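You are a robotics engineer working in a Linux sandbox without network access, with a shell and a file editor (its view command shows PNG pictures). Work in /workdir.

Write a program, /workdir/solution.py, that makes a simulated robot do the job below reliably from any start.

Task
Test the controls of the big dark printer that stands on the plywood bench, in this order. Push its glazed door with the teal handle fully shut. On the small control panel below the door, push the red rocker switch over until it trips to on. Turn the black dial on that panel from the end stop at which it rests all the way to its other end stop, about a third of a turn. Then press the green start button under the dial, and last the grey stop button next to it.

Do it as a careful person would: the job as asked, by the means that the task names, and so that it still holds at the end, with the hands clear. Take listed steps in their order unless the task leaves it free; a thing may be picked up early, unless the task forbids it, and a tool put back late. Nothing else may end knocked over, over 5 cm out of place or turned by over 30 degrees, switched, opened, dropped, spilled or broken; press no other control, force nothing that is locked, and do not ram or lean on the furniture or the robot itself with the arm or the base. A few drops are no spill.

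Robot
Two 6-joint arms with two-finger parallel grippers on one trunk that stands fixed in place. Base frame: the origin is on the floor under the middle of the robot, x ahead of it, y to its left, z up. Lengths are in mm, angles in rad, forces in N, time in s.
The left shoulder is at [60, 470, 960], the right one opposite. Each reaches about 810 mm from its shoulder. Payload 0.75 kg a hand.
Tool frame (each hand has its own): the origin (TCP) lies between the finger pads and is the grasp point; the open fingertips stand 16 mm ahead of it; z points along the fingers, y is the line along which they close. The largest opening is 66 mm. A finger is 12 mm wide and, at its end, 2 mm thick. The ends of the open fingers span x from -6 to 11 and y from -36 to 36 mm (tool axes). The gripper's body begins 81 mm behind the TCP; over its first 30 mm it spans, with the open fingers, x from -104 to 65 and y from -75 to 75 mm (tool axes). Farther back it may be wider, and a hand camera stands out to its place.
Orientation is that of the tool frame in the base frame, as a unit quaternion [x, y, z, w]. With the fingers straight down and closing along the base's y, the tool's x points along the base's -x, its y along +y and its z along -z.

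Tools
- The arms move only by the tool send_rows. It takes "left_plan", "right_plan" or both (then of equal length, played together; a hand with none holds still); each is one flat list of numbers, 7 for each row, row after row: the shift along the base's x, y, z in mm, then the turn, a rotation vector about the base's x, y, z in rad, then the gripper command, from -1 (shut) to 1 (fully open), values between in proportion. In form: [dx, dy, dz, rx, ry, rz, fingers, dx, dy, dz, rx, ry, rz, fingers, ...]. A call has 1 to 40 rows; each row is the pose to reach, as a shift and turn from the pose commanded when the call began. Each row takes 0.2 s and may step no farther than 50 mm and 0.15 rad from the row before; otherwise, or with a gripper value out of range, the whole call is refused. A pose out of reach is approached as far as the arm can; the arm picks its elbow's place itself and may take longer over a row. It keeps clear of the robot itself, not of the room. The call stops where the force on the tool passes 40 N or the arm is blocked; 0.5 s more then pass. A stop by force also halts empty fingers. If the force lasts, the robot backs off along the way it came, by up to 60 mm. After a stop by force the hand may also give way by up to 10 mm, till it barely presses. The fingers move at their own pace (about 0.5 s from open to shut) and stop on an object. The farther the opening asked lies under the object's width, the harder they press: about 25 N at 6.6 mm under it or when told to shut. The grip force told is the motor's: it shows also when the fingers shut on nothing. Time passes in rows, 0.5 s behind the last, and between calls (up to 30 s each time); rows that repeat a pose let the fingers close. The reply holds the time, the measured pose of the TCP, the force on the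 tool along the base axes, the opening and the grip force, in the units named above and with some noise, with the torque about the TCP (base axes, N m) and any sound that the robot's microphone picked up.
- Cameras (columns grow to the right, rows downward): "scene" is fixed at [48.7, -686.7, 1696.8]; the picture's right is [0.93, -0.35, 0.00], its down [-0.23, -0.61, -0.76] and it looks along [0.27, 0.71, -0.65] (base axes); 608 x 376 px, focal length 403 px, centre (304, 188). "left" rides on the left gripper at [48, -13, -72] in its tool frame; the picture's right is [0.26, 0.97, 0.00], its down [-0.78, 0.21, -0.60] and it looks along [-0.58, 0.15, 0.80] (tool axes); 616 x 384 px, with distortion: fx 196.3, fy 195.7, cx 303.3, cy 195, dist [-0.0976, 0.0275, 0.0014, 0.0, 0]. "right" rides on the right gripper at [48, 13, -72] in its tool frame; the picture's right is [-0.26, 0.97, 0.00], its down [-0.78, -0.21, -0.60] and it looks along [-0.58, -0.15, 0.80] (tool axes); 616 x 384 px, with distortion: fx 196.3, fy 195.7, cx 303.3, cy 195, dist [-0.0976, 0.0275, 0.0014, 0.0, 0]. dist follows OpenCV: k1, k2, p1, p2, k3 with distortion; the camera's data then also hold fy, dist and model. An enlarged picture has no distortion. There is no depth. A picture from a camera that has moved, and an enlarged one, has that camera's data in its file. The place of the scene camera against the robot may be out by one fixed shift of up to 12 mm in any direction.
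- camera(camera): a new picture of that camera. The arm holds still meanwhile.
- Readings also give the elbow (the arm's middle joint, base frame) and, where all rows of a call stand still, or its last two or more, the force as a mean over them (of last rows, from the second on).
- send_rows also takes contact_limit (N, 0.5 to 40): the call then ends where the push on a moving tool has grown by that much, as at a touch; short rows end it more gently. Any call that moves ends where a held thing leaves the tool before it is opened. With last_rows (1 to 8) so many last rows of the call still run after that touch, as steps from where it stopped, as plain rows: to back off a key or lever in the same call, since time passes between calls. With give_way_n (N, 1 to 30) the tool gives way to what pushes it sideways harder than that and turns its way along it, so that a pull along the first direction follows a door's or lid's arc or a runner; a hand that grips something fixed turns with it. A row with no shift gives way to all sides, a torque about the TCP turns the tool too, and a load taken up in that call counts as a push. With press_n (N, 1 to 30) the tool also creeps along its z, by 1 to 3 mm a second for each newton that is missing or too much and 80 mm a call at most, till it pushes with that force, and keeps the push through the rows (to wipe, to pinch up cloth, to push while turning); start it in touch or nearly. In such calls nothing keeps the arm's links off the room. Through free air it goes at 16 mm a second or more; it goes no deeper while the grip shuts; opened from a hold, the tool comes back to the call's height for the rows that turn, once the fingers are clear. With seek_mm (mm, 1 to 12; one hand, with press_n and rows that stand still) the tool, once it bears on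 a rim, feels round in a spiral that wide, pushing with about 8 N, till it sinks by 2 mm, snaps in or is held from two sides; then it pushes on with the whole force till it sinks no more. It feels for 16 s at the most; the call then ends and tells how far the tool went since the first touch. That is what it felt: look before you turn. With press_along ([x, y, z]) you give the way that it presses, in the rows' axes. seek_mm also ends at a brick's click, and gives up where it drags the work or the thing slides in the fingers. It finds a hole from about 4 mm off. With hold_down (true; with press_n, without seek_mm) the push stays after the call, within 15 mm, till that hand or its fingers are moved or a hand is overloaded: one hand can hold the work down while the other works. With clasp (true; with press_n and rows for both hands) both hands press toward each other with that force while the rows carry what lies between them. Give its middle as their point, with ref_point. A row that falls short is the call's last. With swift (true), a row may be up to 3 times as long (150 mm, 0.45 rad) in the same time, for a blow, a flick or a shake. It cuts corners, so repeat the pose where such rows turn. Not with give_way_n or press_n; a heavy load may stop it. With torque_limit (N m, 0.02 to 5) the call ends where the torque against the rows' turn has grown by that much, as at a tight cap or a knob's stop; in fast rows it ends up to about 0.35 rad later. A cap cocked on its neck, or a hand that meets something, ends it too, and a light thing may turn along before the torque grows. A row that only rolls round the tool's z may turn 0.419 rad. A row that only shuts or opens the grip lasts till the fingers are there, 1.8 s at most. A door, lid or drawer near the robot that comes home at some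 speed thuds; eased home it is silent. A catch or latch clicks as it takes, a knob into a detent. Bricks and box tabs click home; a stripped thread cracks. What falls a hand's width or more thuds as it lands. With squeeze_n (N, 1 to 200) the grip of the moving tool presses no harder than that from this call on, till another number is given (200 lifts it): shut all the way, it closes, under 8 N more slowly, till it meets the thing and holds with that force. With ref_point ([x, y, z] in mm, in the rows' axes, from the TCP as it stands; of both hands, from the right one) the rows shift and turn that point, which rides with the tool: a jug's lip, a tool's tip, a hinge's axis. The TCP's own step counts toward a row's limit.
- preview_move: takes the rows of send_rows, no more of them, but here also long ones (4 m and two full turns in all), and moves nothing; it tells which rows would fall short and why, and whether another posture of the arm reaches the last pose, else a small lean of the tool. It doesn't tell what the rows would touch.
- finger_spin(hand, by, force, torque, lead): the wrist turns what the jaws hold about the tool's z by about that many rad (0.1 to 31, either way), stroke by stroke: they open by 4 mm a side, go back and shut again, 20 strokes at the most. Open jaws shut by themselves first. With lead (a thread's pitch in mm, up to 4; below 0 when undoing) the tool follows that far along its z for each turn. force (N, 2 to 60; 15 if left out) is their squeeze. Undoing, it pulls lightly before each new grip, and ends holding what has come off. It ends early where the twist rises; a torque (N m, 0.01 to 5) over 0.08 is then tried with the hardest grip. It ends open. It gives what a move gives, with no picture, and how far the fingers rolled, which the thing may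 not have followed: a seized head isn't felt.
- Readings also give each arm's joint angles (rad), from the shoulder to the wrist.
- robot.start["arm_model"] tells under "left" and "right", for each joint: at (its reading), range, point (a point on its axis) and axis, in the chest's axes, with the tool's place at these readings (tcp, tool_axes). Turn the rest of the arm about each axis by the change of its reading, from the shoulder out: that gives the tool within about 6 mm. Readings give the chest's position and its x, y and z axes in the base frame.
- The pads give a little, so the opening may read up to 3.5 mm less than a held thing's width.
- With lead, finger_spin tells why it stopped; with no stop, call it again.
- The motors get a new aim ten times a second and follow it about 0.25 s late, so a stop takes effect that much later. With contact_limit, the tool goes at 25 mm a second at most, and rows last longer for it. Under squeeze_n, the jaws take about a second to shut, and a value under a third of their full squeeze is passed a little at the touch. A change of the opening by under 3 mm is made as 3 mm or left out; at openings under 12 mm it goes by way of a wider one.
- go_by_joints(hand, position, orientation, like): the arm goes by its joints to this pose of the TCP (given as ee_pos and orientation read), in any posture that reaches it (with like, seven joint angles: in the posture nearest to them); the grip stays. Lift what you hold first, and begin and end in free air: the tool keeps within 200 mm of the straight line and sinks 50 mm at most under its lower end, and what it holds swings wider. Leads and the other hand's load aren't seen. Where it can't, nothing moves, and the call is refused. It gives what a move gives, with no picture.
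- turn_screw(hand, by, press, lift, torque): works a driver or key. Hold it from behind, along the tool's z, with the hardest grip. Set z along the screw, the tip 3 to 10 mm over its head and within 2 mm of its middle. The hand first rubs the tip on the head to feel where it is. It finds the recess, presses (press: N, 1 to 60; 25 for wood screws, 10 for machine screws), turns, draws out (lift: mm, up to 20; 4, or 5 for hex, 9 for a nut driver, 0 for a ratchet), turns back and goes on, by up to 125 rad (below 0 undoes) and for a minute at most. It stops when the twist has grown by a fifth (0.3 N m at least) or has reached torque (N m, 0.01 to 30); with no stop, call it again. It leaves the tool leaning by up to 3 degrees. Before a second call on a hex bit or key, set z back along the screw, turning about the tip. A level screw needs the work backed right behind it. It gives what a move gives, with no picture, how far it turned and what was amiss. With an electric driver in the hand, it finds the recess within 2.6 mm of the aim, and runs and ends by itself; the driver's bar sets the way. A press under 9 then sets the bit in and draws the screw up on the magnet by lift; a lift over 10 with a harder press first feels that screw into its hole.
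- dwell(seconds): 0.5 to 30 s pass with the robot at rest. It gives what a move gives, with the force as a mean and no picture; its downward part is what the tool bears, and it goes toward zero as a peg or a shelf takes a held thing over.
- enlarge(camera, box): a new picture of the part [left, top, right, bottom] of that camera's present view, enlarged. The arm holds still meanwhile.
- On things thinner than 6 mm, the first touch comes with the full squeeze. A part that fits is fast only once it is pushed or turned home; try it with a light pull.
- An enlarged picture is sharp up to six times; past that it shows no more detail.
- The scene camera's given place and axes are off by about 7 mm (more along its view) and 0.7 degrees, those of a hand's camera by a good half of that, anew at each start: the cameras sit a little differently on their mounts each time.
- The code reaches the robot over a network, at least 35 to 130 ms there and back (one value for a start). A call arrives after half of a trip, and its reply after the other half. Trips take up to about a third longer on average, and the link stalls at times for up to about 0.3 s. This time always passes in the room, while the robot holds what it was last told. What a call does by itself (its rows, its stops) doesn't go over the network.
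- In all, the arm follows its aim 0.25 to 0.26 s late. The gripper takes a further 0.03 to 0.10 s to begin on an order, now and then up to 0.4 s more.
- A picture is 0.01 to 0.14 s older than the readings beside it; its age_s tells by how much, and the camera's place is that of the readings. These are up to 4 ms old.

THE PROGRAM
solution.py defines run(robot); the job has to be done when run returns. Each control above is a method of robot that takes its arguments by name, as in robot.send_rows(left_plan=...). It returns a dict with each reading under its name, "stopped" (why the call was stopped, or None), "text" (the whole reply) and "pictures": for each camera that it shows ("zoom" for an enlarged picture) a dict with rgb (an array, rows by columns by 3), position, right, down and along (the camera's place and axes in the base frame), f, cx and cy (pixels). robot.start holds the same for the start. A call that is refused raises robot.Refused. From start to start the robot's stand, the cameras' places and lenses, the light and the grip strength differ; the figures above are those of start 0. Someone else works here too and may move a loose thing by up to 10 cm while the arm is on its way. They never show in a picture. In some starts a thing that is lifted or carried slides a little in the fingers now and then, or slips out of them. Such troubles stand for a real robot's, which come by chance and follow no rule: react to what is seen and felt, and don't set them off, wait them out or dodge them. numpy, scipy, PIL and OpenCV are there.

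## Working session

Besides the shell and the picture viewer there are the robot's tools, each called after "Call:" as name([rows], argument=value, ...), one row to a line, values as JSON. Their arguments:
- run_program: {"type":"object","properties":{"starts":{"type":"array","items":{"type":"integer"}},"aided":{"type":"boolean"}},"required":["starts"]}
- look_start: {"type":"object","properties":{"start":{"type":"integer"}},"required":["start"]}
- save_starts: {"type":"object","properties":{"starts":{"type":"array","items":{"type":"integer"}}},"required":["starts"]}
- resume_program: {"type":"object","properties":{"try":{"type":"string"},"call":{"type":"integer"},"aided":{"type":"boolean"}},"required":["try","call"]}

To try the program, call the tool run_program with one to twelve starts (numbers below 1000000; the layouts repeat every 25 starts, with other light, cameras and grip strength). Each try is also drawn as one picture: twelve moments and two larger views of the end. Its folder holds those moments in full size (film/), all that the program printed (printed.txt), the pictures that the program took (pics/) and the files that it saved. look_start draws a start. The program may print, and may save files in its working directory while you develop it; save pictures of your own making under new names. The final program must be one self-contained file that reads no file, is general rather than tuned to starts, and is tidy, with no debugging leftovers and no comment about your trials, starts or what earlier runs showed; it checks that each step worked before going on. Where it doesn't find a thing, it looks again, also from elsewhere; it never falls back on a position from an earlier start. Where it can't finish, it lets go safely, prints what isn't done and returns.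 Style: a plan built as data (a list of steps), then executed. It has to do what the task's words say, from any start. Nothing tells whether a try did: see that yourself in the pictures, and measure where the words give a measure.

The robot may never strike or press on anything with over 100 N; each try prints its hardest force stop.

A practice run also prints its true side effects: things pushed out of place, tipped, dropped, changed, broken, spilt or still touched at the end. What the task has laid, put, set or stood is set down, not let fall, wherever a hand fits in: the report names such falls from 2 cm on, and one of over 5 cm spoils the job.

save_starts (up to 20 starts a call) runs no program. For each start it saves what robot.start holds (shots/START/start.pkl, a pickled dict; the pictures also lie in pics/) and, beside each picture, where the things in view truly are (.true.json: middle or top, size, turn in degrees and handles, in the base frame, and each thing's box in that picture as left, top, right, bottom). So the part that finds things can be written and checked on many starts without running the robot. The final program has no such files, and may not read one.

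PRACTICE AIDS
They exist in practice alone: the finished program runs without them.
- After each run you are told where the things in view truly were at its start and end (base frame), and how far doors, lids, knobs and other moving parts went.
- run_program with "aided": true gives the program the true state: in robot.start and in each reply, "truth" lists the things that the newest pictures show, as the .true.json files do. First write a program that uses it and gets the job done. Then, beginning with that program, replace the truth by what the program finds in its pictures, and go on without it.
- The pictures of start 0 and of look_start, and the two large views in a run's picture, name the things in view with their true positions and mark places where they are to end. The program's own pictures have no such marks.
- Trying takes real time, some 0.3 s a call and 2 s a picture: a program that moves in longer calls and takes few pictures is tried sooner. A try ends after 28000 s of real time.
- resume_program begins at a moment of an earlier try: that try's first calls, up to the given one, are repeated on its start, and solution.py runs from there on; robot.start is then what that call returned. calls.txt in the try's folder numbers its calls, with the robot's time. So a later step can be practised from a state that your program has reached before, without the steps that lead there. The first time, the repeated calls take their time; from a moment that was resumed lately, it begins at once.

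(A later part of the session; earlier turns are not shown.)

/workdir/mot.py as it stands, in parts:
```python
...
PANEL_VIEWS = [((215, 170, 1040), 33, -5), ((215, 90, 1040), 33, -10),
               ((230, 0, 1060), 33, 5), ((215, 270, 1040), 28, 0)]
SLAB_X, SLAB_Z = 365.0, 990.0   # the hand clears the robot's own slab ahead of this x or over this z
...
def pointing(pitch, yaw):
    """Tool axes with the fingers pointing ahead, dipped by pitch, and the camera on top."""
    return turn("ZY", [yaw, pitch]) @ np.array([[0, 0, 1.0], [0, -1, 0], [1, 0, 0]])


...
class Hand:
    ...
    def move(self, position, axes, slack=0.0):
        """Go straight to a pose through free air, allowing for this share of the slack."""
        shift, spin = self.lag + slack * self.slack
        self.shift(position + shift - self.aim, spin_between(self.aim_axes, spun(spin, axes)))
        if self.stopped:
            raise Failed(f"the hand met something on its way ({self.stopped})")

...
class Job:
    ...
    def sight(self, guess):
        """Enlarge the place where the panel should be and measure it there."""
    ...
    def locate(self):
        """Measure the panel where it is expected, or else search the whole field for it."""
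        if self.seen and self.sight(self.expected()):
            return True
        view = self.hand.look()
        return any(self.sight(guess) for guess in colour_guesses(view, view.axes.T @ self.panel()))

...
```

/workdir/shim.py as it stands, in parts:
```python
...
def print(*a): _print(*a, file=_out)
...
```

```bash
cd /workdir && for r in 023_start109 023_start111 023_start35 023_start22; do echo == $r; awk '/STEP find the control/,/STEP push the door/' runs/$r/debug.txt | cut -c1-170;  awk '/STEP switch the power/,/STEP turn the dial/' runs/$r/debug.txt | cut -c1-170 | sed -n '10,40p'; done
```

```text
== 023_start109
STEP find the control panel
  #7 t 16.4 p [213.4, 167.5, 1043.7] F [2.2, -1.5, 6.3] w 66.0 0.1 j6 -1.278  
  fit True [0.14 0.1  0.09 0.09 0.13 0.03 0.02 0.09 0.08] 111111111
SEEN yaw 3.84 origin [507.67 132.16 832.38] lean [ 3.41 -4.56  0.13] rocker -11.4 dial -60.2
STEP done; lag [0. 0. 0.] [0. 0. 0.] slack [0. 0. 0.] [0. 0. 0.]
STEP push the door shut
  #56 t 78.3 x 448 tip [-112.8   -2.1   46.2] Fp [-8.3  3.9 10.3] Tz -0.06 w 0.0 25.7 j6 -0.298  
  #57 t 79.3 x 460 tip [-111.7   -2.6   34.2] Fp [-8.4  3.7 10.7] Tz -0.05 w 0.0 26.2 j6 -0.309  
  #58 t 80.3 x 469 tip [-112.6   -1.4   25.5] Fp [-8.6  3.3 12.3] Tz -0.01 w 0.0 25.8 j6 -0.309  
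  #59 t 81.4 x 474 tip [-111.2   -3.9   18.6] Fp [-9.2  5.5  8.3] Tz -0.02 w 0.0 25.3 j6 -0.311  
  #60 t 82.4 x 479 tip [-111.6   -1.9   14.4] Fp [-4.6  2.4  7. ] Tz -0.04 w 0.0 25.6 j6 -0.316  
  #61 t 83.5 x 480 tip [-111.6   -2.4   13.9] Fp [-7.1  2.2  9.7] Tz -0.07 w 0.0 25.8 j6 -0.321  
  #62 t 84.5 x 480 tip [-111.8   -2.4   13.3] Fp [-6.2  1.7  8. ] Tz -0.04 w 0.0 25.9 j6 -0.323  
  #63 t 85.6 x 481 tip [-111.9   -1.8   12.2] Fp [-6.7  1.7 10.7] Tz -0.04 w 0.0 25.8 j6 -0.325  
  #64 t 86.6 x 483 tip [-112.5   -1.3   10.9] Fp [-7.8  2.8  9.7] Tz -0.03 w 0.0 26.2 j6 -0.326  
  #65 t 87.7 x 483 tip [-112.3   -1.2   10.8] Fp [-6.3  1.9  8.9] Tz -0.07 w 0.0 26.0 j6 -0.326  
  #66 t 88.7 x 484 tip [-112.3   -0.4    9.9] Fp [-8.1  2.7 11.2] Tz -0.02 w 0.0 25.6 j6 -0.328  
  #67 t 89.8 x 484 tip [-112.3   -0.3    9.5] Fp [-7.3  2.9 13.8] Tz -0.00 w 0.0 25.7 j6 -0.33  
  #68 t 90.8 x 486 tip [-112.1    0.5    8.5] Fp [-8.1  1.2 13.4] Tz -0.01 w 0.0 25.6 j6 -0.333  
  #69 t 91.8 x 487 tip [-112.1    1.     7.4] Fp [-7.9  1.8 13.1] Tz 0.07 w 0.0 25.9 j6 -0.335  
  #70 t 92.9 x 488 tip [-112.     1.8    6. ] Fp [-7.5  2.  10. ] Tz -0.09 w 0.0 26.1 j6 -0.337 click 
  #71 t 93.9 x 489 tip [-111.8    2.2    5.7] Fp [-9.6  3.2 14.6] Tz 0.06 w 0.0 25.9 j6 -0.337  
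  #72 t 95.0 x 489 tip [-111.7    2.1    5.6] Fp [-9.5  4.4 15.6] Tz 0.06 w 0.0 25.7 j6 -0.339  
  #73 t 96.0 x 489 tip [-111.7    2.1    5.5] Fp [-8.8  3.1 14.9] Tz 0.12 w 0.0 25.4 j6 -0.34  
  #74 t 97.0 x 489 tip [-111.7    2.     5.5] Fp [-7.1  1.8 15.6] Tz 0.12 w 0.0 25.8 j6 -0.34  
PUSH True
  #75 t 98.1 x 487 tip [-111.4    3.2    7.4] Fp [  7.4  -8.8 -12.1] Tz 0.05 w 0.0 25.6 j6 -0.342  
  #76 t 99.5 x 441 tip [-104.2    7.1   56.9] Fp [  8.3  -7.5 -11.3] Tz -0.01 w 0.0 25.9 j6 -0.353  
  #77 t 101.5 x 412 tip [ 0.9 -4.9 85.4] Fp [-13.5   5.1   6.2] Tz -0.01 w 0.0 25.8 j6 -0.55  
  #78 t 102.8 x 433 tip [  0.3 -16.   60.6] Fp [-11.4   3.    7.4] Tz 0.02 w 0.0 26.1 j6 -0.548  
  fit True [0.09 0.07 0.2  0.08 0.22 1.33 0.04 0.08 0.06] 111111111
SEEN yaw 0.92 origin [511.43 124.47 836.71] lean [ 4.76 -3.13 -4.24] rocker 11.6 dial -60.2
STEP done; lag [ 1.82  3.27 -3.18] [-0.48 -0.97  0.55] slack [ 0.81 11.89  7.41] [-1.16 -0.66  0.14]
STEP turn the dial to its other end stop
== 023_start111
STEP find the control panel
  #9 t 18.0 p [214.6, 175.5, 1037.0] F [0.5, 12.8, -2.7] w 66.0 0.0 j6 -1.267  
  fit True [0.46 0.42 0.05 0.2  0.5  0.21 0.05 0.15 0.04] 111111111
SEEN yaw 1.70 origin [510.43  60.04 841.65] lean [ 3.29 -0.34  0.01] rocker -11.2 dial -59.5
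STEP done; lag [0. 0. 0.] [0. 0. 0.] slack [0. 0. 0.] [0. 0. 0.]
STEP push the door shut
  #55 t 76.0 x 466 tip [-110.9   -2.    26.1] Fp [-10.2   3.3  11.2] Tz 0.01 w 0.0 24.7 j6 -0.429  
  #56 t 77.0 x 472 tip [-111.9   -2.5   19.1] Fp [-6.   4.3  7.9] Tz -0.03 w 0.0 25.0 j6 -0.429  
  #57 t 78.1 x 476 tip [-111.9   -2.3   14.9] Fp [-10.3   5.4  10.3] Tz -0.04 w 0.0 24.9 j6 -0.426  
  #58 t 79.1 x 476 tip [-111.7   -2.2   14.7] Fp [-9.8  4.6  9.2] Tz -0.01 w 0.0 24.2 j6 -0.426  
  #59 t 80.1 x 477 tip [-112.    -2.5   13.7] Fp [-9.8  4.2 11.7] Tz -0.06 w 0.0 25.1 j6 -0.426  
  #60 t 81.1 x 478 tip [-112.1   -2.2   13.1] Fp [-8.   4.6 10.4] Tz -0.02 w 0.0 24.2 j6 -0.426  
  #61 t 82.2 x 479 tip [-112.1   -1.8   11.9] Fp [-10.1   4.1   9.9] Tz -0.10 w 0.0 24.1 j6 -0.426  
  #62 t 83.2 x 480 tip [-111.4   -1.3   11. ] Fp [-9.5  3.4 10.2] Tz -0.05 w 0.0 24.9 j6 -0.429  
  #63 t 84.2 x 482 tip [-111.6   -0.8    9.8] Fp [-11.3   3.9  12.3] Tz -0.02 w 0.0 24.4 j6 -0.431  
  #64 t 85.3 x 482 tip [-111.6   -0.7    9.6] Fp [-11.1   3.5  12.1] Tz 0.05 w 0.0 24.5 j6 -0.431  
  #65 t 86.3 x 482 tip [-111.6   -0.7    9.4] Fp [-11.7   4.2  16.3] Tz 0.06 w 0.0 24.8 j6 -0.431  
  #66 t 87.3 x 482 tip [-111.5   -0.7    9.4] Fp [-12.8   3.8  19.1] Tz 0.02 w 0.0 25.2 j6 -0.433  
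  #67 t 88.3 x 484 tip [-111.7    0.5    7.9] Fp [-11.5   4.1  16. ] Tz -0.13 w 0.0 24.7 j6 -0.435  
  #68 t 89.4 x 486 tip [-111.4    1.     6.2] Fp [-11.4   4.7  14.7] Tz -0.00 w 0.0 24.8 j6 -0.438 click 
  #69 t 90.4 x 486 tip [-111.4    1.     6.1] Fp [-12.7   4.4  17.7] Tz 0.05 w 0.0 24.2 j6 -0.44  
  #70 t 91.4 x 486 tip [-111.4    0.9    6. ] Fp [-13.3   5.   20.8] Tz 0.05 w 0.0 25.0 j6 -0.44  
  #71 t 92.5 x 486 tip [-111.4    0.9    5.9] Fp [-13.    4.9  22. ] Tz 0.11 w 0.0 24.4 j6 -0.442  
  #72 t 93.5 x 486 tip [-111.3    0.9    5.9] Fp [-15.6   3.8  22.3] Tz 0.03 w 0.0 24.9 j6 -0.445  
PUSH True
  #73 t 94.5 x 484 tip [-111.6   -0.1    7.5] Fp [  7.7  -7.6 -10.6] Tz 0.10 w 0.0 24.4 j6 -0.443  
  #74 t 95.9 x 438 tip [-111.2    2.8   56.3] Fp [ 11.6  -8.3 -10. ] Tz 0.04 w 0.0 24.9 j6 -0.433  
  #75 t 98.0 x 409 tip [-1.  -4.9 84.5] Fp [-15.4   4.8   5.9] Tz -0.02 w 0.0 24.7 j6 -0.668  
  #76 t 99.2 x 427 tip [ -0.9 -18.8  61.2] Fp [-13.9   4.4   8.4] Tz -0.04 w 0.0 24.5 j6 -0.672  
  fit True [0.05 0.06 0.06 0.09 0.26 0.11 0.08 0.03 0.09] 111111111
SEEN yaw 0.07 origin [507.74  52.71 842.32] lean [ 3.76 -0.27 -0.29] rocker 11.9 dial -59.7
STEP done; lag [ 3.57  4.39 -2.98] [-0.75 -0.94  0.02] slack [ 0.61 14.51  7.88] [-1.65 -0.52  0.43]
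STEP turn the dial to its other end stop
== 023_start35
STEP find the control panel
  #7 t 14.9 p [213.4, 172.5, 1044.8] F [1.7, -0.4, 4.5] w 66.1 0.0 j6 -1.281  
  fit True [0.16 0.11 0.18 0.1  0.21 0.56 0.11 0.11 0.1 ] 111111111
SEEN yaw 1.62 origin [466.37  55.77 846.73] lean [ 0.01  1.63 -0.  ] rocker -11.4 dial -60.2
STEP done; lag [0. 0. 0.] [0. 0. 0.] slack [0. 0. 0.] [0. 0. 0.]
STEP push the door shut
  #55 t 74.5 x 422 tip [-111.6   -2.2   25.7] Fp [-8.3  4.2  8.8] Tz -0.06 w 0.0 25.7 j6 -0.403  
  #56 t 75.6 x 429 tip [-110.7   -1.6   19.2] Fp [-6.7  3.6  7.5] Tz -0.09 w 0.0 26.1 j6 -0.407  
  #57 t 76.6 x 432 tip [-111.3   -2.6   15.8] Fp [-9.7  4.6 10.1] Tz 0.01 w 0.0 25.6 j6 -0.408  
  #58 t 77.7 x 433 tip [-111.9   -2.1   14.3] Fp [-8.6  4.   9.2] Tz -0.03 w 0.0 26.0 j6 -0.408  
  #59 t 78.7 x 434 tip [-111.5   -1.5   13.5] Fp [-8.6  4.6  8.6] Tz -0.06 w 0.0 25.6 j6 -0.408  
  #60 t 79.7 x 436 tip [-112.2   -1.    11.8] Fp [-7.4  4.1  8.3] Tz -0.07 w 0.0 25.8 j6 -0.408  
  #61 t 80.8 x 437 tip [-112.4   -0.7   11.1] Fp [-9.3  4.5  9.3] Tz -0.04 w 0.0 25.6 j6 -0.408  
  #62 t 81.8 x 437 tip [-112.3   -0.6   10.7] Fp [-9.9  3.6 11.6] Tz 0.00 w 0.0 26.2 j6 -0.408  
  #63 t 82.9 x 437 tip [-112.3   -0.6   10.6] Fp [-8.8  4.9 12.1] Tz 0.00 w 0.0 25.7 j6 -0.41  
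  #64 t 83.9 x 437 tip [-112.4   -0.4   10.6] Fp [-11.2   3.5  14.8] Tz 0.01 w 0.0 25.3 j6 -0.41  
  #65 t 85.0 x 438 tip [-112.3   -0.2   10.3] Fp [-12.7   2.8  17.9] Tz -0.09 w 0.0 25.6 j6 -0.412  
  #66 t 86.0 x 441 tip [-112.2    0.8    6.9] Fp [-10.2   4.2  12.9] Tz 0.02 w 0.0 25.8 j6 -0.415 click 
  #67 t 87.0 x 441 tip [-112.2    0.7    6.8] Fp [-7.8  3.3 13.8] Tz 0.03 w 0.0 26.0 j6 -0.415  
  #68 t 88.1 x 441 tip [-112.2    0.7    6.8] Fp [-7.4  4.6 13.7] Tz 0.05 w 0.0 26.4 j6 -0.415  
  #69 t 89.2 x 441 tip [-112.1    0.7    6.8] Fp [-9.8  3.9 16.7] Tz 0.05 w 0.0 25.2 j6 -0.415  
  #70 t 90.2 x 441 tip [-112.1    0.6    6.7] Fp [-11.3   5.1  18.4] Tz 0.04 w 0.0 25.6 j6 -0.417  
PUSH True
  #71 t 91.3 x 441 tip [-112.7    1.3    7.6] Fp [11.4 -9.4 -7.8] Tz -0.02 w 0.0 25.5 j6 -0.407  
  #72 t 92.7 x 394 tip [-111.5    3.4   56.4] Fp [11.2 -7.9 -8.8] Tz 0.00 w 0.0 25.6 j6 -0.407  
  #73 t 94.8 x 364 tip [-1.3 -3.9 84.1] Fp [-11.6   4.1   3.8] Tz 0.02 w 0.0 25.8 j6 -0.654  
  #74 t 96.0 x 383 tip [ -1.8 -18.8  59.5] Fp [-12.4   5.2   7.2] Tz -0.06 w 0.0 25.9 j6 -0.656  
  fit True [0.08 0.12 0.1  0.09 0.12 0.09 0.09 0.06 0.05] 111111111
SEEN yaw -0.82 origin [462.51  49.56 847.09] lean [ 1.24  1.61 -0.51] rocker 12.3 dial -59.8
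STEP done; lag [ 6.43  2.01 -4.18] [-1.05 -1.15 -0.86] slack [ 0.4  13.97  7.85] [-1.54 -0.47  0.31]
STEP turn the dial to its other end stop
== 023_start22
STEP find the control panel
  #7 t 14.3 p [213.8, 170.4, 1041.8] F [1.9, -0.9, 4.9] w 66.0 0.1 j6 -1.278  
  fit True [0.85 0.71 0.06 0.28 0.15 0.15 0.06 0.09 0.03] 111111111
SEEN yaw 1.37 origin [568.2   16.84 841.05] lean [-0.69  1.03  0.01] rocker -11.7 dial -60.3
STEP done; lag [0. 0. 0.] [0. 0. 0.] slack [0. 0. 0.] [0. 0. 0.]
STEP push the door shut
  #57 t 74.2 x 526 tip [-112.2   -2.2   25.5] Fp [-9.5  3.2 10.6] Tz -0.14 w 0.0 25.5 j6 -0.672  
  #58 t 75.2 x 531 tip [-112.1   -2.3   19.5] Fp [-9.9  3.7 10.5] Tz -0.11 w 0.0 26.0 j6 -0.684  
  #59 t 76.2 x 536 tip [-110.6   -3.3   14.4] Fp [-11.1   4.8  11. ] Tz -0.05 w 0.0 25.6 j6 -0.686  
  #60 t 77.1 x 537 tip [-110.6   -2.8   13.8] Fp [-9.4  4.6 12. ] Tz -0.11 w 0.0 25.6 j6 -0.688  
  #61 t 78.1 x 538 tip [-111.1   -2.3   13. ] Fp [-11.2   3.9  11.3] Tz -0.08 w 0.0 26.0 j6 -0.688  
  #62 t 79.1 x 539 tip [-111.7   -1.5   11.4] Fp [-10.7   3.8  11. ] Tz -0.13 w 0.0 25.6 j6 -0.688  
  #63 t 80.1 x 540 tip [-111.4   -0.8   10.6] Fp [-10.5   4.4  11.8] Tz -0.08 w 0.0 25.8 j6 -0.689  
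  #64 t 81.0 x 541 tip [-111.2   -0.3   10. ] Fp [-11.    3.5  12.1] Tz -0.08 w 0.0 26.1 j6 -0.691  
  #65 t 82.0 x 541 tip [-111.1   -0.1    9.8] Fp [-11.9   2.6  14.4] Tz -0.02 w 0.0 26.1 j6 -0.691  
  #66 t 83.0 x 542 tip [-111.     0.3    9.3] Fp [-11.8   1.8  16. ] Tz -0.01 w 0.0 25.5 j6 -0.696  
  #67 t 84.0 x 543 tip [-110.9    0.9    8.4] Fp [-11.5   2.1  14. ] Tz -0.04 w 0.0 25.3 j6 -0.698  
  #68 t 84.9 x 544 tip [-110.6    1.4    7.6] Fp [-12.6   2.8  14.6] Tz -0.04 w 0.0 25.6 j6 -0.7  
  #69 t 85.9 x 546 tip [-111.6    2.1    5.9] Fp [-10.7   2.7  15.1] Tz -0.02 w 0.0 25.8 j6 -0.7 click 
  #70 t 86.9 x 546 tip [-111.5    2.1    5.7] Fp [-17.    3.5  20. ] Tz 0.07 w 0.0 26.0 j6 -0.705  
  #71 t 87.9 x 546 tip [-111.4    2.2    5.6] Fp [-13.6   3.3  18.8] Tz 0.09 w 0.0 25.5 j6 -0.705  
  #72 t 88.9 x 546 tip [-111.2    2.2    5.6] Fp [-13.3   3.8  19.3] Tz 0.09 w 0.0 25.9 j6 -0.705  
  #73 t 89.8 x 546 tip [-111.2    1.9    5.3] Fp [-18.6   3.4  25.2] Tz 0.12 w 0.0 25.5 j6 -0.707  
PUSH True
  #74 t 91.0 x 546 tip [-110.7    2.8    6.2] Fp [ 10.   -7.5 -12.1] Tz 0.08 w 0.0 26.3 j6 -0.705  
  #75 t 92.4 x 499 tip [-108.1    5.1   55.8] Fp [ 12.3  -7.2 -12.6] Tz 0.10 w 0.0 26.1 j6 -0.674  
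  #76 t 94.4 x 471 tip [ 2.   3.1 83.9] Fp [-18.2   4.2   8.7] Tz 0.06 w 0.0 26.2 j6 -0.937  
  #77 t 95.6 x 488 tip [ -0.1 -17.   60.3] Fp [-16.5   3.3  11.5] Tz -0.07 w 0.0 25.7 j6 -0.965  
  fit True [0.38 0.44 0.03 0.02 0.06 0.11 0.16 0.09 0.16] 111111111
SEEN yaw 0.33 origin [568.15  10.99 842.97] lean [-0.18  1.19 -0.87] rocker 12.0 dial -60.0
STEP done; lag [ 2.22  7.17 -2.15] [-0.7  -1.62 -0.11] slack [ 3.29 19.38  8.33] [-1.98 -0.66  0.2 ]
STEP turn the dial to its other end stop
```

View /workdir/runs/023_start109/film.png

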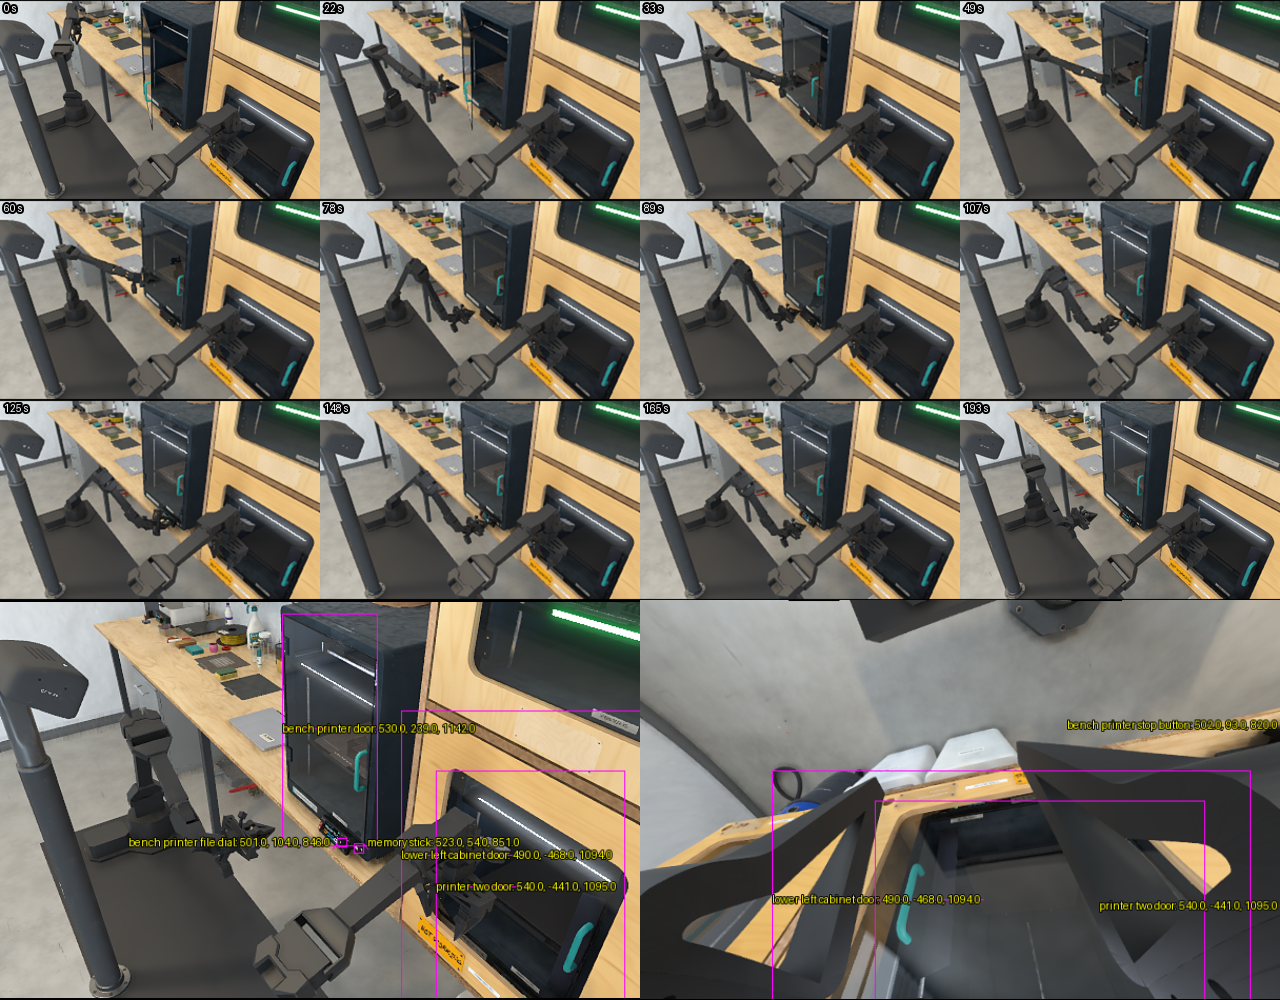

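```bash
cd /workdir && sed -i 's/((230, 0, 1060), 33, 5)/((215, 0, 1060), 33, 5)/' mot.py && cat vis.py mot.py > solution.py && cat >> solution.py <<'E'

def _all_views(self):
    for position, pitch, yaw in PANEL_VIEWS:
        self.hand.move(np.array(position), pointing(pitch, yaw))
        self.seen = None; self.yaw = 0.0
        ok = self.locate()
        print('All views:', position, ok, self.hand.position, self.origin)
PLAN = [PLAN[0], ("views", _all_views), PLAN[2], PLAN[-1]]
E
cat shim.py >> solution.py && python -c "import solution"
```

```text
(no output)
```

Call:
run_program(starts=[19,20,2,109], aided=true)

```text
start 19: the program ran to its end; ended at 71 s after 57 calls; force stops 0; side effects: none; picture: runs/024_start19/film.png
truly, at the start (base frame, mm): bench printer door middle [389.0, 158.0, 1142.0], turned to 25.0 degrees (shut 0.0, open 120.0); bench printer power switch middle [453.0, 116.0, 832.0], turned to -12.0 degrees (shut -12.0, open 12.0); bench printer file dial middle [451.0, 4.0, 846.0], turned to -60.0 degrees (shut -60.0, open 60.0); bench printer start button middle [452.0, 14.0, 820.0], slid to -0.0 (shut 0.0, open 2.0); bench printer stop button middle [452.0, -7.0, 820.0], slid to -0.0 (shut 0.0, open 2.0); lower left cabinet door middle [440.0, -568.0, 1094.0], turned to 0.0 degrees (shut 0.0, open 112.0); printer two door middle [490.0, -541.0, 1095.0], turned to 0.0 degrees (shut 0.0, open 88.0); printer two heated bed middle [675.0, -523.0, 935.0], slid to -0.0 (shut -54.0, open 214.0)
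truly, at the end (base frame, mm): bench printer door middle [480.0, 139.0, 1142.0], turned to 0.0 degrees (shut 0.0, open 120.0); bench printer power switch middle [453.0, 116.0, 832.0], turned to -12.0 degrees (shut -12.0, open 12.0); bench printer file dial middle [451.0, 4.0, 846.0], turned to -60.0 degrees (shut -60.0, open 60.0); bench printer start button middle [452.0, 14.0, 820.0], slid to -0.0 (shut 0.0, open 2.0); bench printer stop button middle [452.0, -7.0, 820.0], slid to -0.0 (shut 0.0, open 2.0); lower left cabinet door middle [440.0, -568.0, 1094.0], turned to 0.0 degrees (shut 0.0, open 112.0); printer two door middle [490.0, -541.0, 1095.0], turned to 0.0 degrees (shut 0.0, open 88.0); memory stick middle [473.0, -46.0, 851.0], turned 90.0 degrees; bench printer print head middle [590.0, 11.0, 1317.0], slid to 0.0 (shut -280.0, open 15.0); bench printer gantry middle [625.0, 143.0, 1297.0], slid to 0.0 (shut -35.0, open 325.0); printer two heated bed middle [675.0, -523.0, 935.0], slid to -0.0 (shut -54.0, open 214.0); wrapped spare pane middle [650.0, -261.0, 963.0], turned -90.0 degrees
truly, parts that move: bench printer door turns from 0 (shut) to 120 (open) degrees: 25 at the start, 0 to 25 on the way, 0 at the end; bench printer power switch turns from -12 (shut) to 12 (open) degrees: -12 at the start, -12 to -12 on the way, -12 at the end; bench printer file dial turns from -60 (shut) to 60 (open) degrees: -60 at the start, -60 to -60 on the way, -60 at the end; bench printer start button slides from 0 (shut) to 2 (open) mm: -0 at the start, -0 to -0 on the way, -0 at the end; bench printer stop button slides from 0 (shut) to 2 (open) mm: -0 at the start, -0 to -0 on the way, -0 at the end; lower left cabinet door turns from 0 (shut) to 112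 (open) degrees: 0 at the start, 0 to 0 on the way, 0 at the end; printer two door turns from 0 (shut) to 88 (open) degrees: 0 at the start, 0 to 0 on the way, 0 at the end; printer two heated bed slides from -54 (shut) to 214 (open) mm: -0 at the start, -0 to -0 on the way, -0 at the end
All views: (215, 170, 1040) True [ 213.8  170.2 1041.6] [453.77  -3.65 844.96]
All views: (215, 90, 1040) True [ 213.2   93.1 1037.5] [455.3   -2.23 844.16]
All views: (215, 0, 1060) True [ 213.2    0.4 1057. ] [453.99   1.07 845.37]
All views: (215, 270, 1040) True [ 213.3  268.  1038.6] [452.38  -3.51 846.64]
All steps are done.

start 20: the program ran to its end; ended at 69 s after 53 calls; force stops 0; side effects: none; picture: runs/024_start20/film.png
truly, at the start (base frame, mm): bench printer door middle [389.0, 158.0, 1142.0], turned to 25.0 degrees (shut 0.0, open 120.0); bench printer power switch middle [453.0, 116.0, 832.0], turned to -12.0 degrees (shut -12.0, open 12.0); bench printer file dial middle [451.0, 4.0, 846.0], turned to -60.0 degrees (shut -60.0, open 60.0); bench printer start button middle [452.0, 14.0, 820.0], slid to -0.0 (shut 0.0, open 2.0); bench printer stop button middle [452.0, -7.0, 820.0], slid to -0.0 (shut 0.0, open 2.0); lower left cabinet door middle [440.0, -568.0, 1094.0], turned to 0.0 degrees (shut 0.0, open 112.0); printer two door middle [490.0, -541.0, 1095.0], turned to 0.0 degrees (shut 0.0, open 88.0); printer two heated bed middle [675.0, -523.0, 935.0], slid to -0.0 (shut -54.0, open 214.0)
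truly, at the end (base frame, mm): bench printer door middle [480.0, 139.0, 1142.0], turned to -0.0 degrees (shut 0.0, open 120.0); bench printer power switch middle [453.0, 116.0, 832.0], turned to -12.0 degrees (shut -12.0, open 12.0); bench printer file dial middle [451.0, 4.0, 846.0], turned to -60.0 degrees (shut -60.0, open 60.0); bench printer start button middle [452.0, 14.0, 820.0], slid to -0.0 (shut 0.0, open 2.0); bench printer stop button middle [452.0, -7.0, 820.0], slid to -0.0 (shut 0.0, open 2.0); lower left cabinet door middle [440.0, -568.0, 1094.0], turned to 0.0 degrees (shut 0.0, open 112.0); printer two door middle [490.0, -541.0, 1095.0], turned to 0.0 degrees (shut 0.0, open 88.0); memory stick middle [473.0, -46.0, 851.0], turned 90.0 degrees; printer two print head middle [635.0, -631.0, 1240.0], slid to 0.0 (shut -216.0, open 26.0); bench printer print head middle [590.0, 11.0, 1317.0], slid to 0.0 (shut -280.0, open 15.0); bench printer gantry middle [625.0, 143.0, 1297.0], slid to 0.0 (shut -35.0, open 325.0); printer two heated bed middle [675.0, -523.0, 935.0], slid to -0.0 (shut -54.0, open 214.0); wrapped spare pane middle [650.0, -261.0, 963.0], turned -90.0 degrees
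truly, parts that move: bench printer door turns from 0 (shut) to 120 (open) degrees: 25 at the start, 0 to 25 on the way, -0 at the end; bench printer power switch turns from -12 (shut) to 12 (open) degrees: -12 at the start, -12 to -12 on the way, -12 at the end; bench printer file dial turns from -60 (shut) to 60 (open) degrees: -60 at the start, -60 to -60 on the way, -60 at the end; bench printer start button slides from 0 (shut) to 2 (open) mm: -0 at the start, -0 to -0 on the way, -0 at the end; bench printer stop button slides from 0 (shut) to 2 (open) mm: -0 at the start, -0 to -0 on the way, -0 at the end; lower left cabinet door turns from 0 (shut) to 112 (open) degrees: 0 at the start, 0 to 0 on the way, 0 at the end; printer two door turns from 0 (shut) to 88 (open) degrees: 0 at the start, 0 to 0 on the way, 0 at the end; printer two heated bed slides from -54 (shut) to 214 (open) mm: -0 at the start, -0 to -0 on the way, -0 at the end
All views: (215, 170, 1040) True [ 212.8  170.2 1041.8] [450.13  -1.83 840.69]
All views: (215, 90, 1040) True [ 212.3   93.2 1038.2] [452.79  -2.95 841.63]
All views: (215, 0, 1060) True [ 213.3    0.7 1056.8] [454.82  -2.17 843.39]
All views: (215, 270, 1040) True [ 212.9  267.7 1037.5] [447.    -3.42 842.28]
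All steps are done.

start 2: the program ran to its end; ended at 77 s after 57 calls; force stops 0; side effects: none; picture: runs/024_start2/film.png
truly, at the start (base frame, mm): bench printer door middle [489.0, 158.0, 1142.0], turned to 25.0 degrees (shut 0.0, open 120.0); bench printer power switch middle [553.0, 116.0, 832.0], turned to -12.0 degrees (shut -12.0, open 12.0); bench printer file dial middle [551.0, 4.0, 846.0], turned to -60.0 degrees (shut -60.0, open 60.0); bench printer start button middle [552.0, 14.0, 820.0], slid to -0.0 (shut 0.0, open 2.0); bench printer stop button middle [552.0, -7.0, 820.0], slid to -0.0 (shut 0.0, open 2.0); lower left cabinet door middle [540.0, -568.0, 1094.0], turned to 0.0 degrees (shut 0.0, open 112.0); printer two door middle [590.0, -541.0, 1095.0], turned to 0.0 degrees (shut 0.0, open 88.0)
truly, at the end (base frame, mm): bench printer door middle [580.0, 139.0, 1142.0], turned to -0.0 degrees (shut 0.0, open 120.0); bench printer power switch middle [553.0, 116.0, 832.0], turned to -12.0 degrees (shut -12.0, open 12.0); bench printer file dial middle [551.0, 4.0, 846.0], turned to -60.0 degrees (shut -60.0, open 60.0); bench printer start button middle [552.0, 14.0, 820.0], slid to -0.0 (shut 0.0, open 2.0); bench printer stop button middle [552.0, -7.0, 820.0], slid to -0.0 (shut 0.0, open 2.0); lower left cabinet door middle [540.0, -568.0, 1094.0], turned to 0.0 degrees (shut 0.0, open 112.0); printer two door middle [590.0, -541.0, 1095.0], turned to 0.0 degrees (shut 0.0, open 88.0); memory stick middle [572.0, -46.0, 851.0], turned 90.0 degrees
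truly, parts that move: bench printer door turns from 0 (shut) to 120 (open) degrees: 25 at the start, -0 to 25 on the way, -0 at the end; bench printer power switch turns from -12 (shut) to 12 (open) degrees: -12 at the start, -12 to -12 on the way, -12 at the end; bench printer file dial turns from -60 (shut) to 60 (open) degrees: -60 at the start, -60 to -60 on the way, -60 at the end; bench printer start button slides from 0 (shut) to 2 (open) mm: -0 at the start, -0 to -0 on the way, -0 at the end; bench printer stop button slides from 0 (shut) to 2 (open) mm: -0 at the start, -0 to -0 on the way, -0 at the end; lower left cabinet door turns from 0 (shut) to 112 (open) degrees: 0 at the start, 0 to 0 on the way, 0 at the end; printer two door turns from 0 (shut) to 88 (open) degrees: 0 at the start, 0 to 0 on the way, 0 at the end; bench printer print head slides from -280 (shut) to 15 (open) mm: 0 at the start, 0 to 0 on the way, 0 at the end
All views: (215, 170, 1040) True [ 213.9  169.7 1041.6] [540.47 -29.72 849.2 ]
All views: (215, 90, 1040) True [ 212.8   94.  1036.3] [545.13 -28.81 849.83]
All views: (215, 0, 1060) True [ 213.5    1.4 1057.7] [551.22 -22.44 850.84]
All views: (215, 270, 1040) True [ 213.2  267.7 1037.4] [538.9  -29.08 852.36]
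All steps are done.

start 109: the program ran to its end; ended at 74 s after 54 calls; force stops 0; side effects: none; picture: runs/024_start109/film.png
truly, at the start (base frame, mm): bench printer door middle [439.0, 258.0, 1142.0], turned to 25.0 degrees (shut 0.0, open 120.0); bench printer file dial middle [501.0, 104.0, 846.0], turned to -60.0 degrees (shut -60.0, open 60.0); bench printer stop button middle [502.0, 93.0, 820.0], slid to -0.0 (shut 0.0, open 2.0); lower left cabinet door middle [490.0, -468.0, 1094.0], turned to 0.0 degrees (shut 0.0, open 112.0); printer two door middle [540.0, -441.0, 1095.0], turned to 0.0 degrees (shut 0.0, open 88.0)
truly, at the end (base frame, mm): bench printer door middle [530.0, 239.0, 1142.0], turned to -0.0 degrees (shut 0.0, open 120.0); bench printer power switch middle [503.0, 216.0, 832.0], turned to -12.0 degrees (shut -12.0, open 12.0); bench printer file dial middle [501.0, 104.0, 846.0], turned to -60.0 degrees (shut -60.0, open 60.0); bench printer start button middle [502.0, 114.0, 820.0], slid to -0.0 (shut 0.0, open 2.0); bench printer stop button middle [502.0, 93.0, 820.0], slid to -0.0 (shut 0.0, open 2.0); lower left cabinet door middle [490.0, -468.0, 1094.0], turned to 0.0 degrees (shut 0.0, open 112.0); printer two door middle [540.0, -441.0, 1095.0], turned to 0.0 degrees (shut 0.0, open 88.0); printer two print head middle [685.0, -531.0, 1240.0], slid to 0.0 (shut -216.0, open 26.0); memory stick middle [523.0, 54.0, 851.0], turned 90.0 degrees; bench printer print head middle [640.0, 111.0, 1317.0], slid to 0.0 (shut -280.0, open 15.0)
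truly, parts that move: bench printer door turns from 0 (shut) to 120 (open) degrees: 25 at the start, -0 to 25 on the way, -0 at the end; bench printer file dial turns from -60 (shut) to 60 (open) degrees: -60 at the start, -60 to -60 on the way, -60 at the end; bench printer stop button slides from 0 (shut) to 2 (open) mm: -0 at the start, -0 to -0 on the way, -0 at the end; lower left cabinet door turns from 0 (shut) to 112 (open) degrees: 0 at the start, 0 to 0 on the way, 0 at the end; printer two door turns from 0 (shut) to 88 (open) degrees: 0 at the start, 0 to 0 on the way, 0 at the end; bench printer start button slides from 0 (shut) to 2 (open) mm: -0 at the start, -0 to -0 on the way, -0 at the end; bench printer power switch turns from -12 (shut) to 12 (open) degrees: -12 at the start, -12 to -12 on the way, -12 at the end; printer two print head slides from -216 (shut) to 26 (open) mm: 0 at the start, 0 to 0 on the way, 0 at the end
All views: (215, 170, 1040) True [ 213.7  168.4 1042.6] [507.53 132.99 833.29]
All views: (215, 90, 1040) True [ 212.5   91.3 1037.3] [502.74 133.67 834.67]
All views: (215, 0, 1060) True [ 213.    -1.5 1056.2] [495.93 124.71 835.57]
All views: (215, 270, 1040) True [ 213.4  264.6 1038.2] [512.2  133.28 830.6 ]
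All steps are done.
```

```bash
cd /workdir && { cat <<'E'
"""Test the printer's controls with the left arm: door, power rocker, dial, start, stop.

The hand camera measures the control panel on its white marks before each control is worked.
The door and the buttons are checked by their clicks, the rocker and the dial by sight.
"""
E
cat vis.py mot.py | grep -v 'DBG\.update'; } > solution.py && python -c "import solution" && cp solution.py final_candidate.py && (python -m pyflakes solution.py 2>&1 | head); grep -n -i -E 'DBG|truth|open\(|pickle|debug' solution.py; wc solution.py
```

```text
python3.13: No module named pyflakes
  608  3300 28096 solution.py
```

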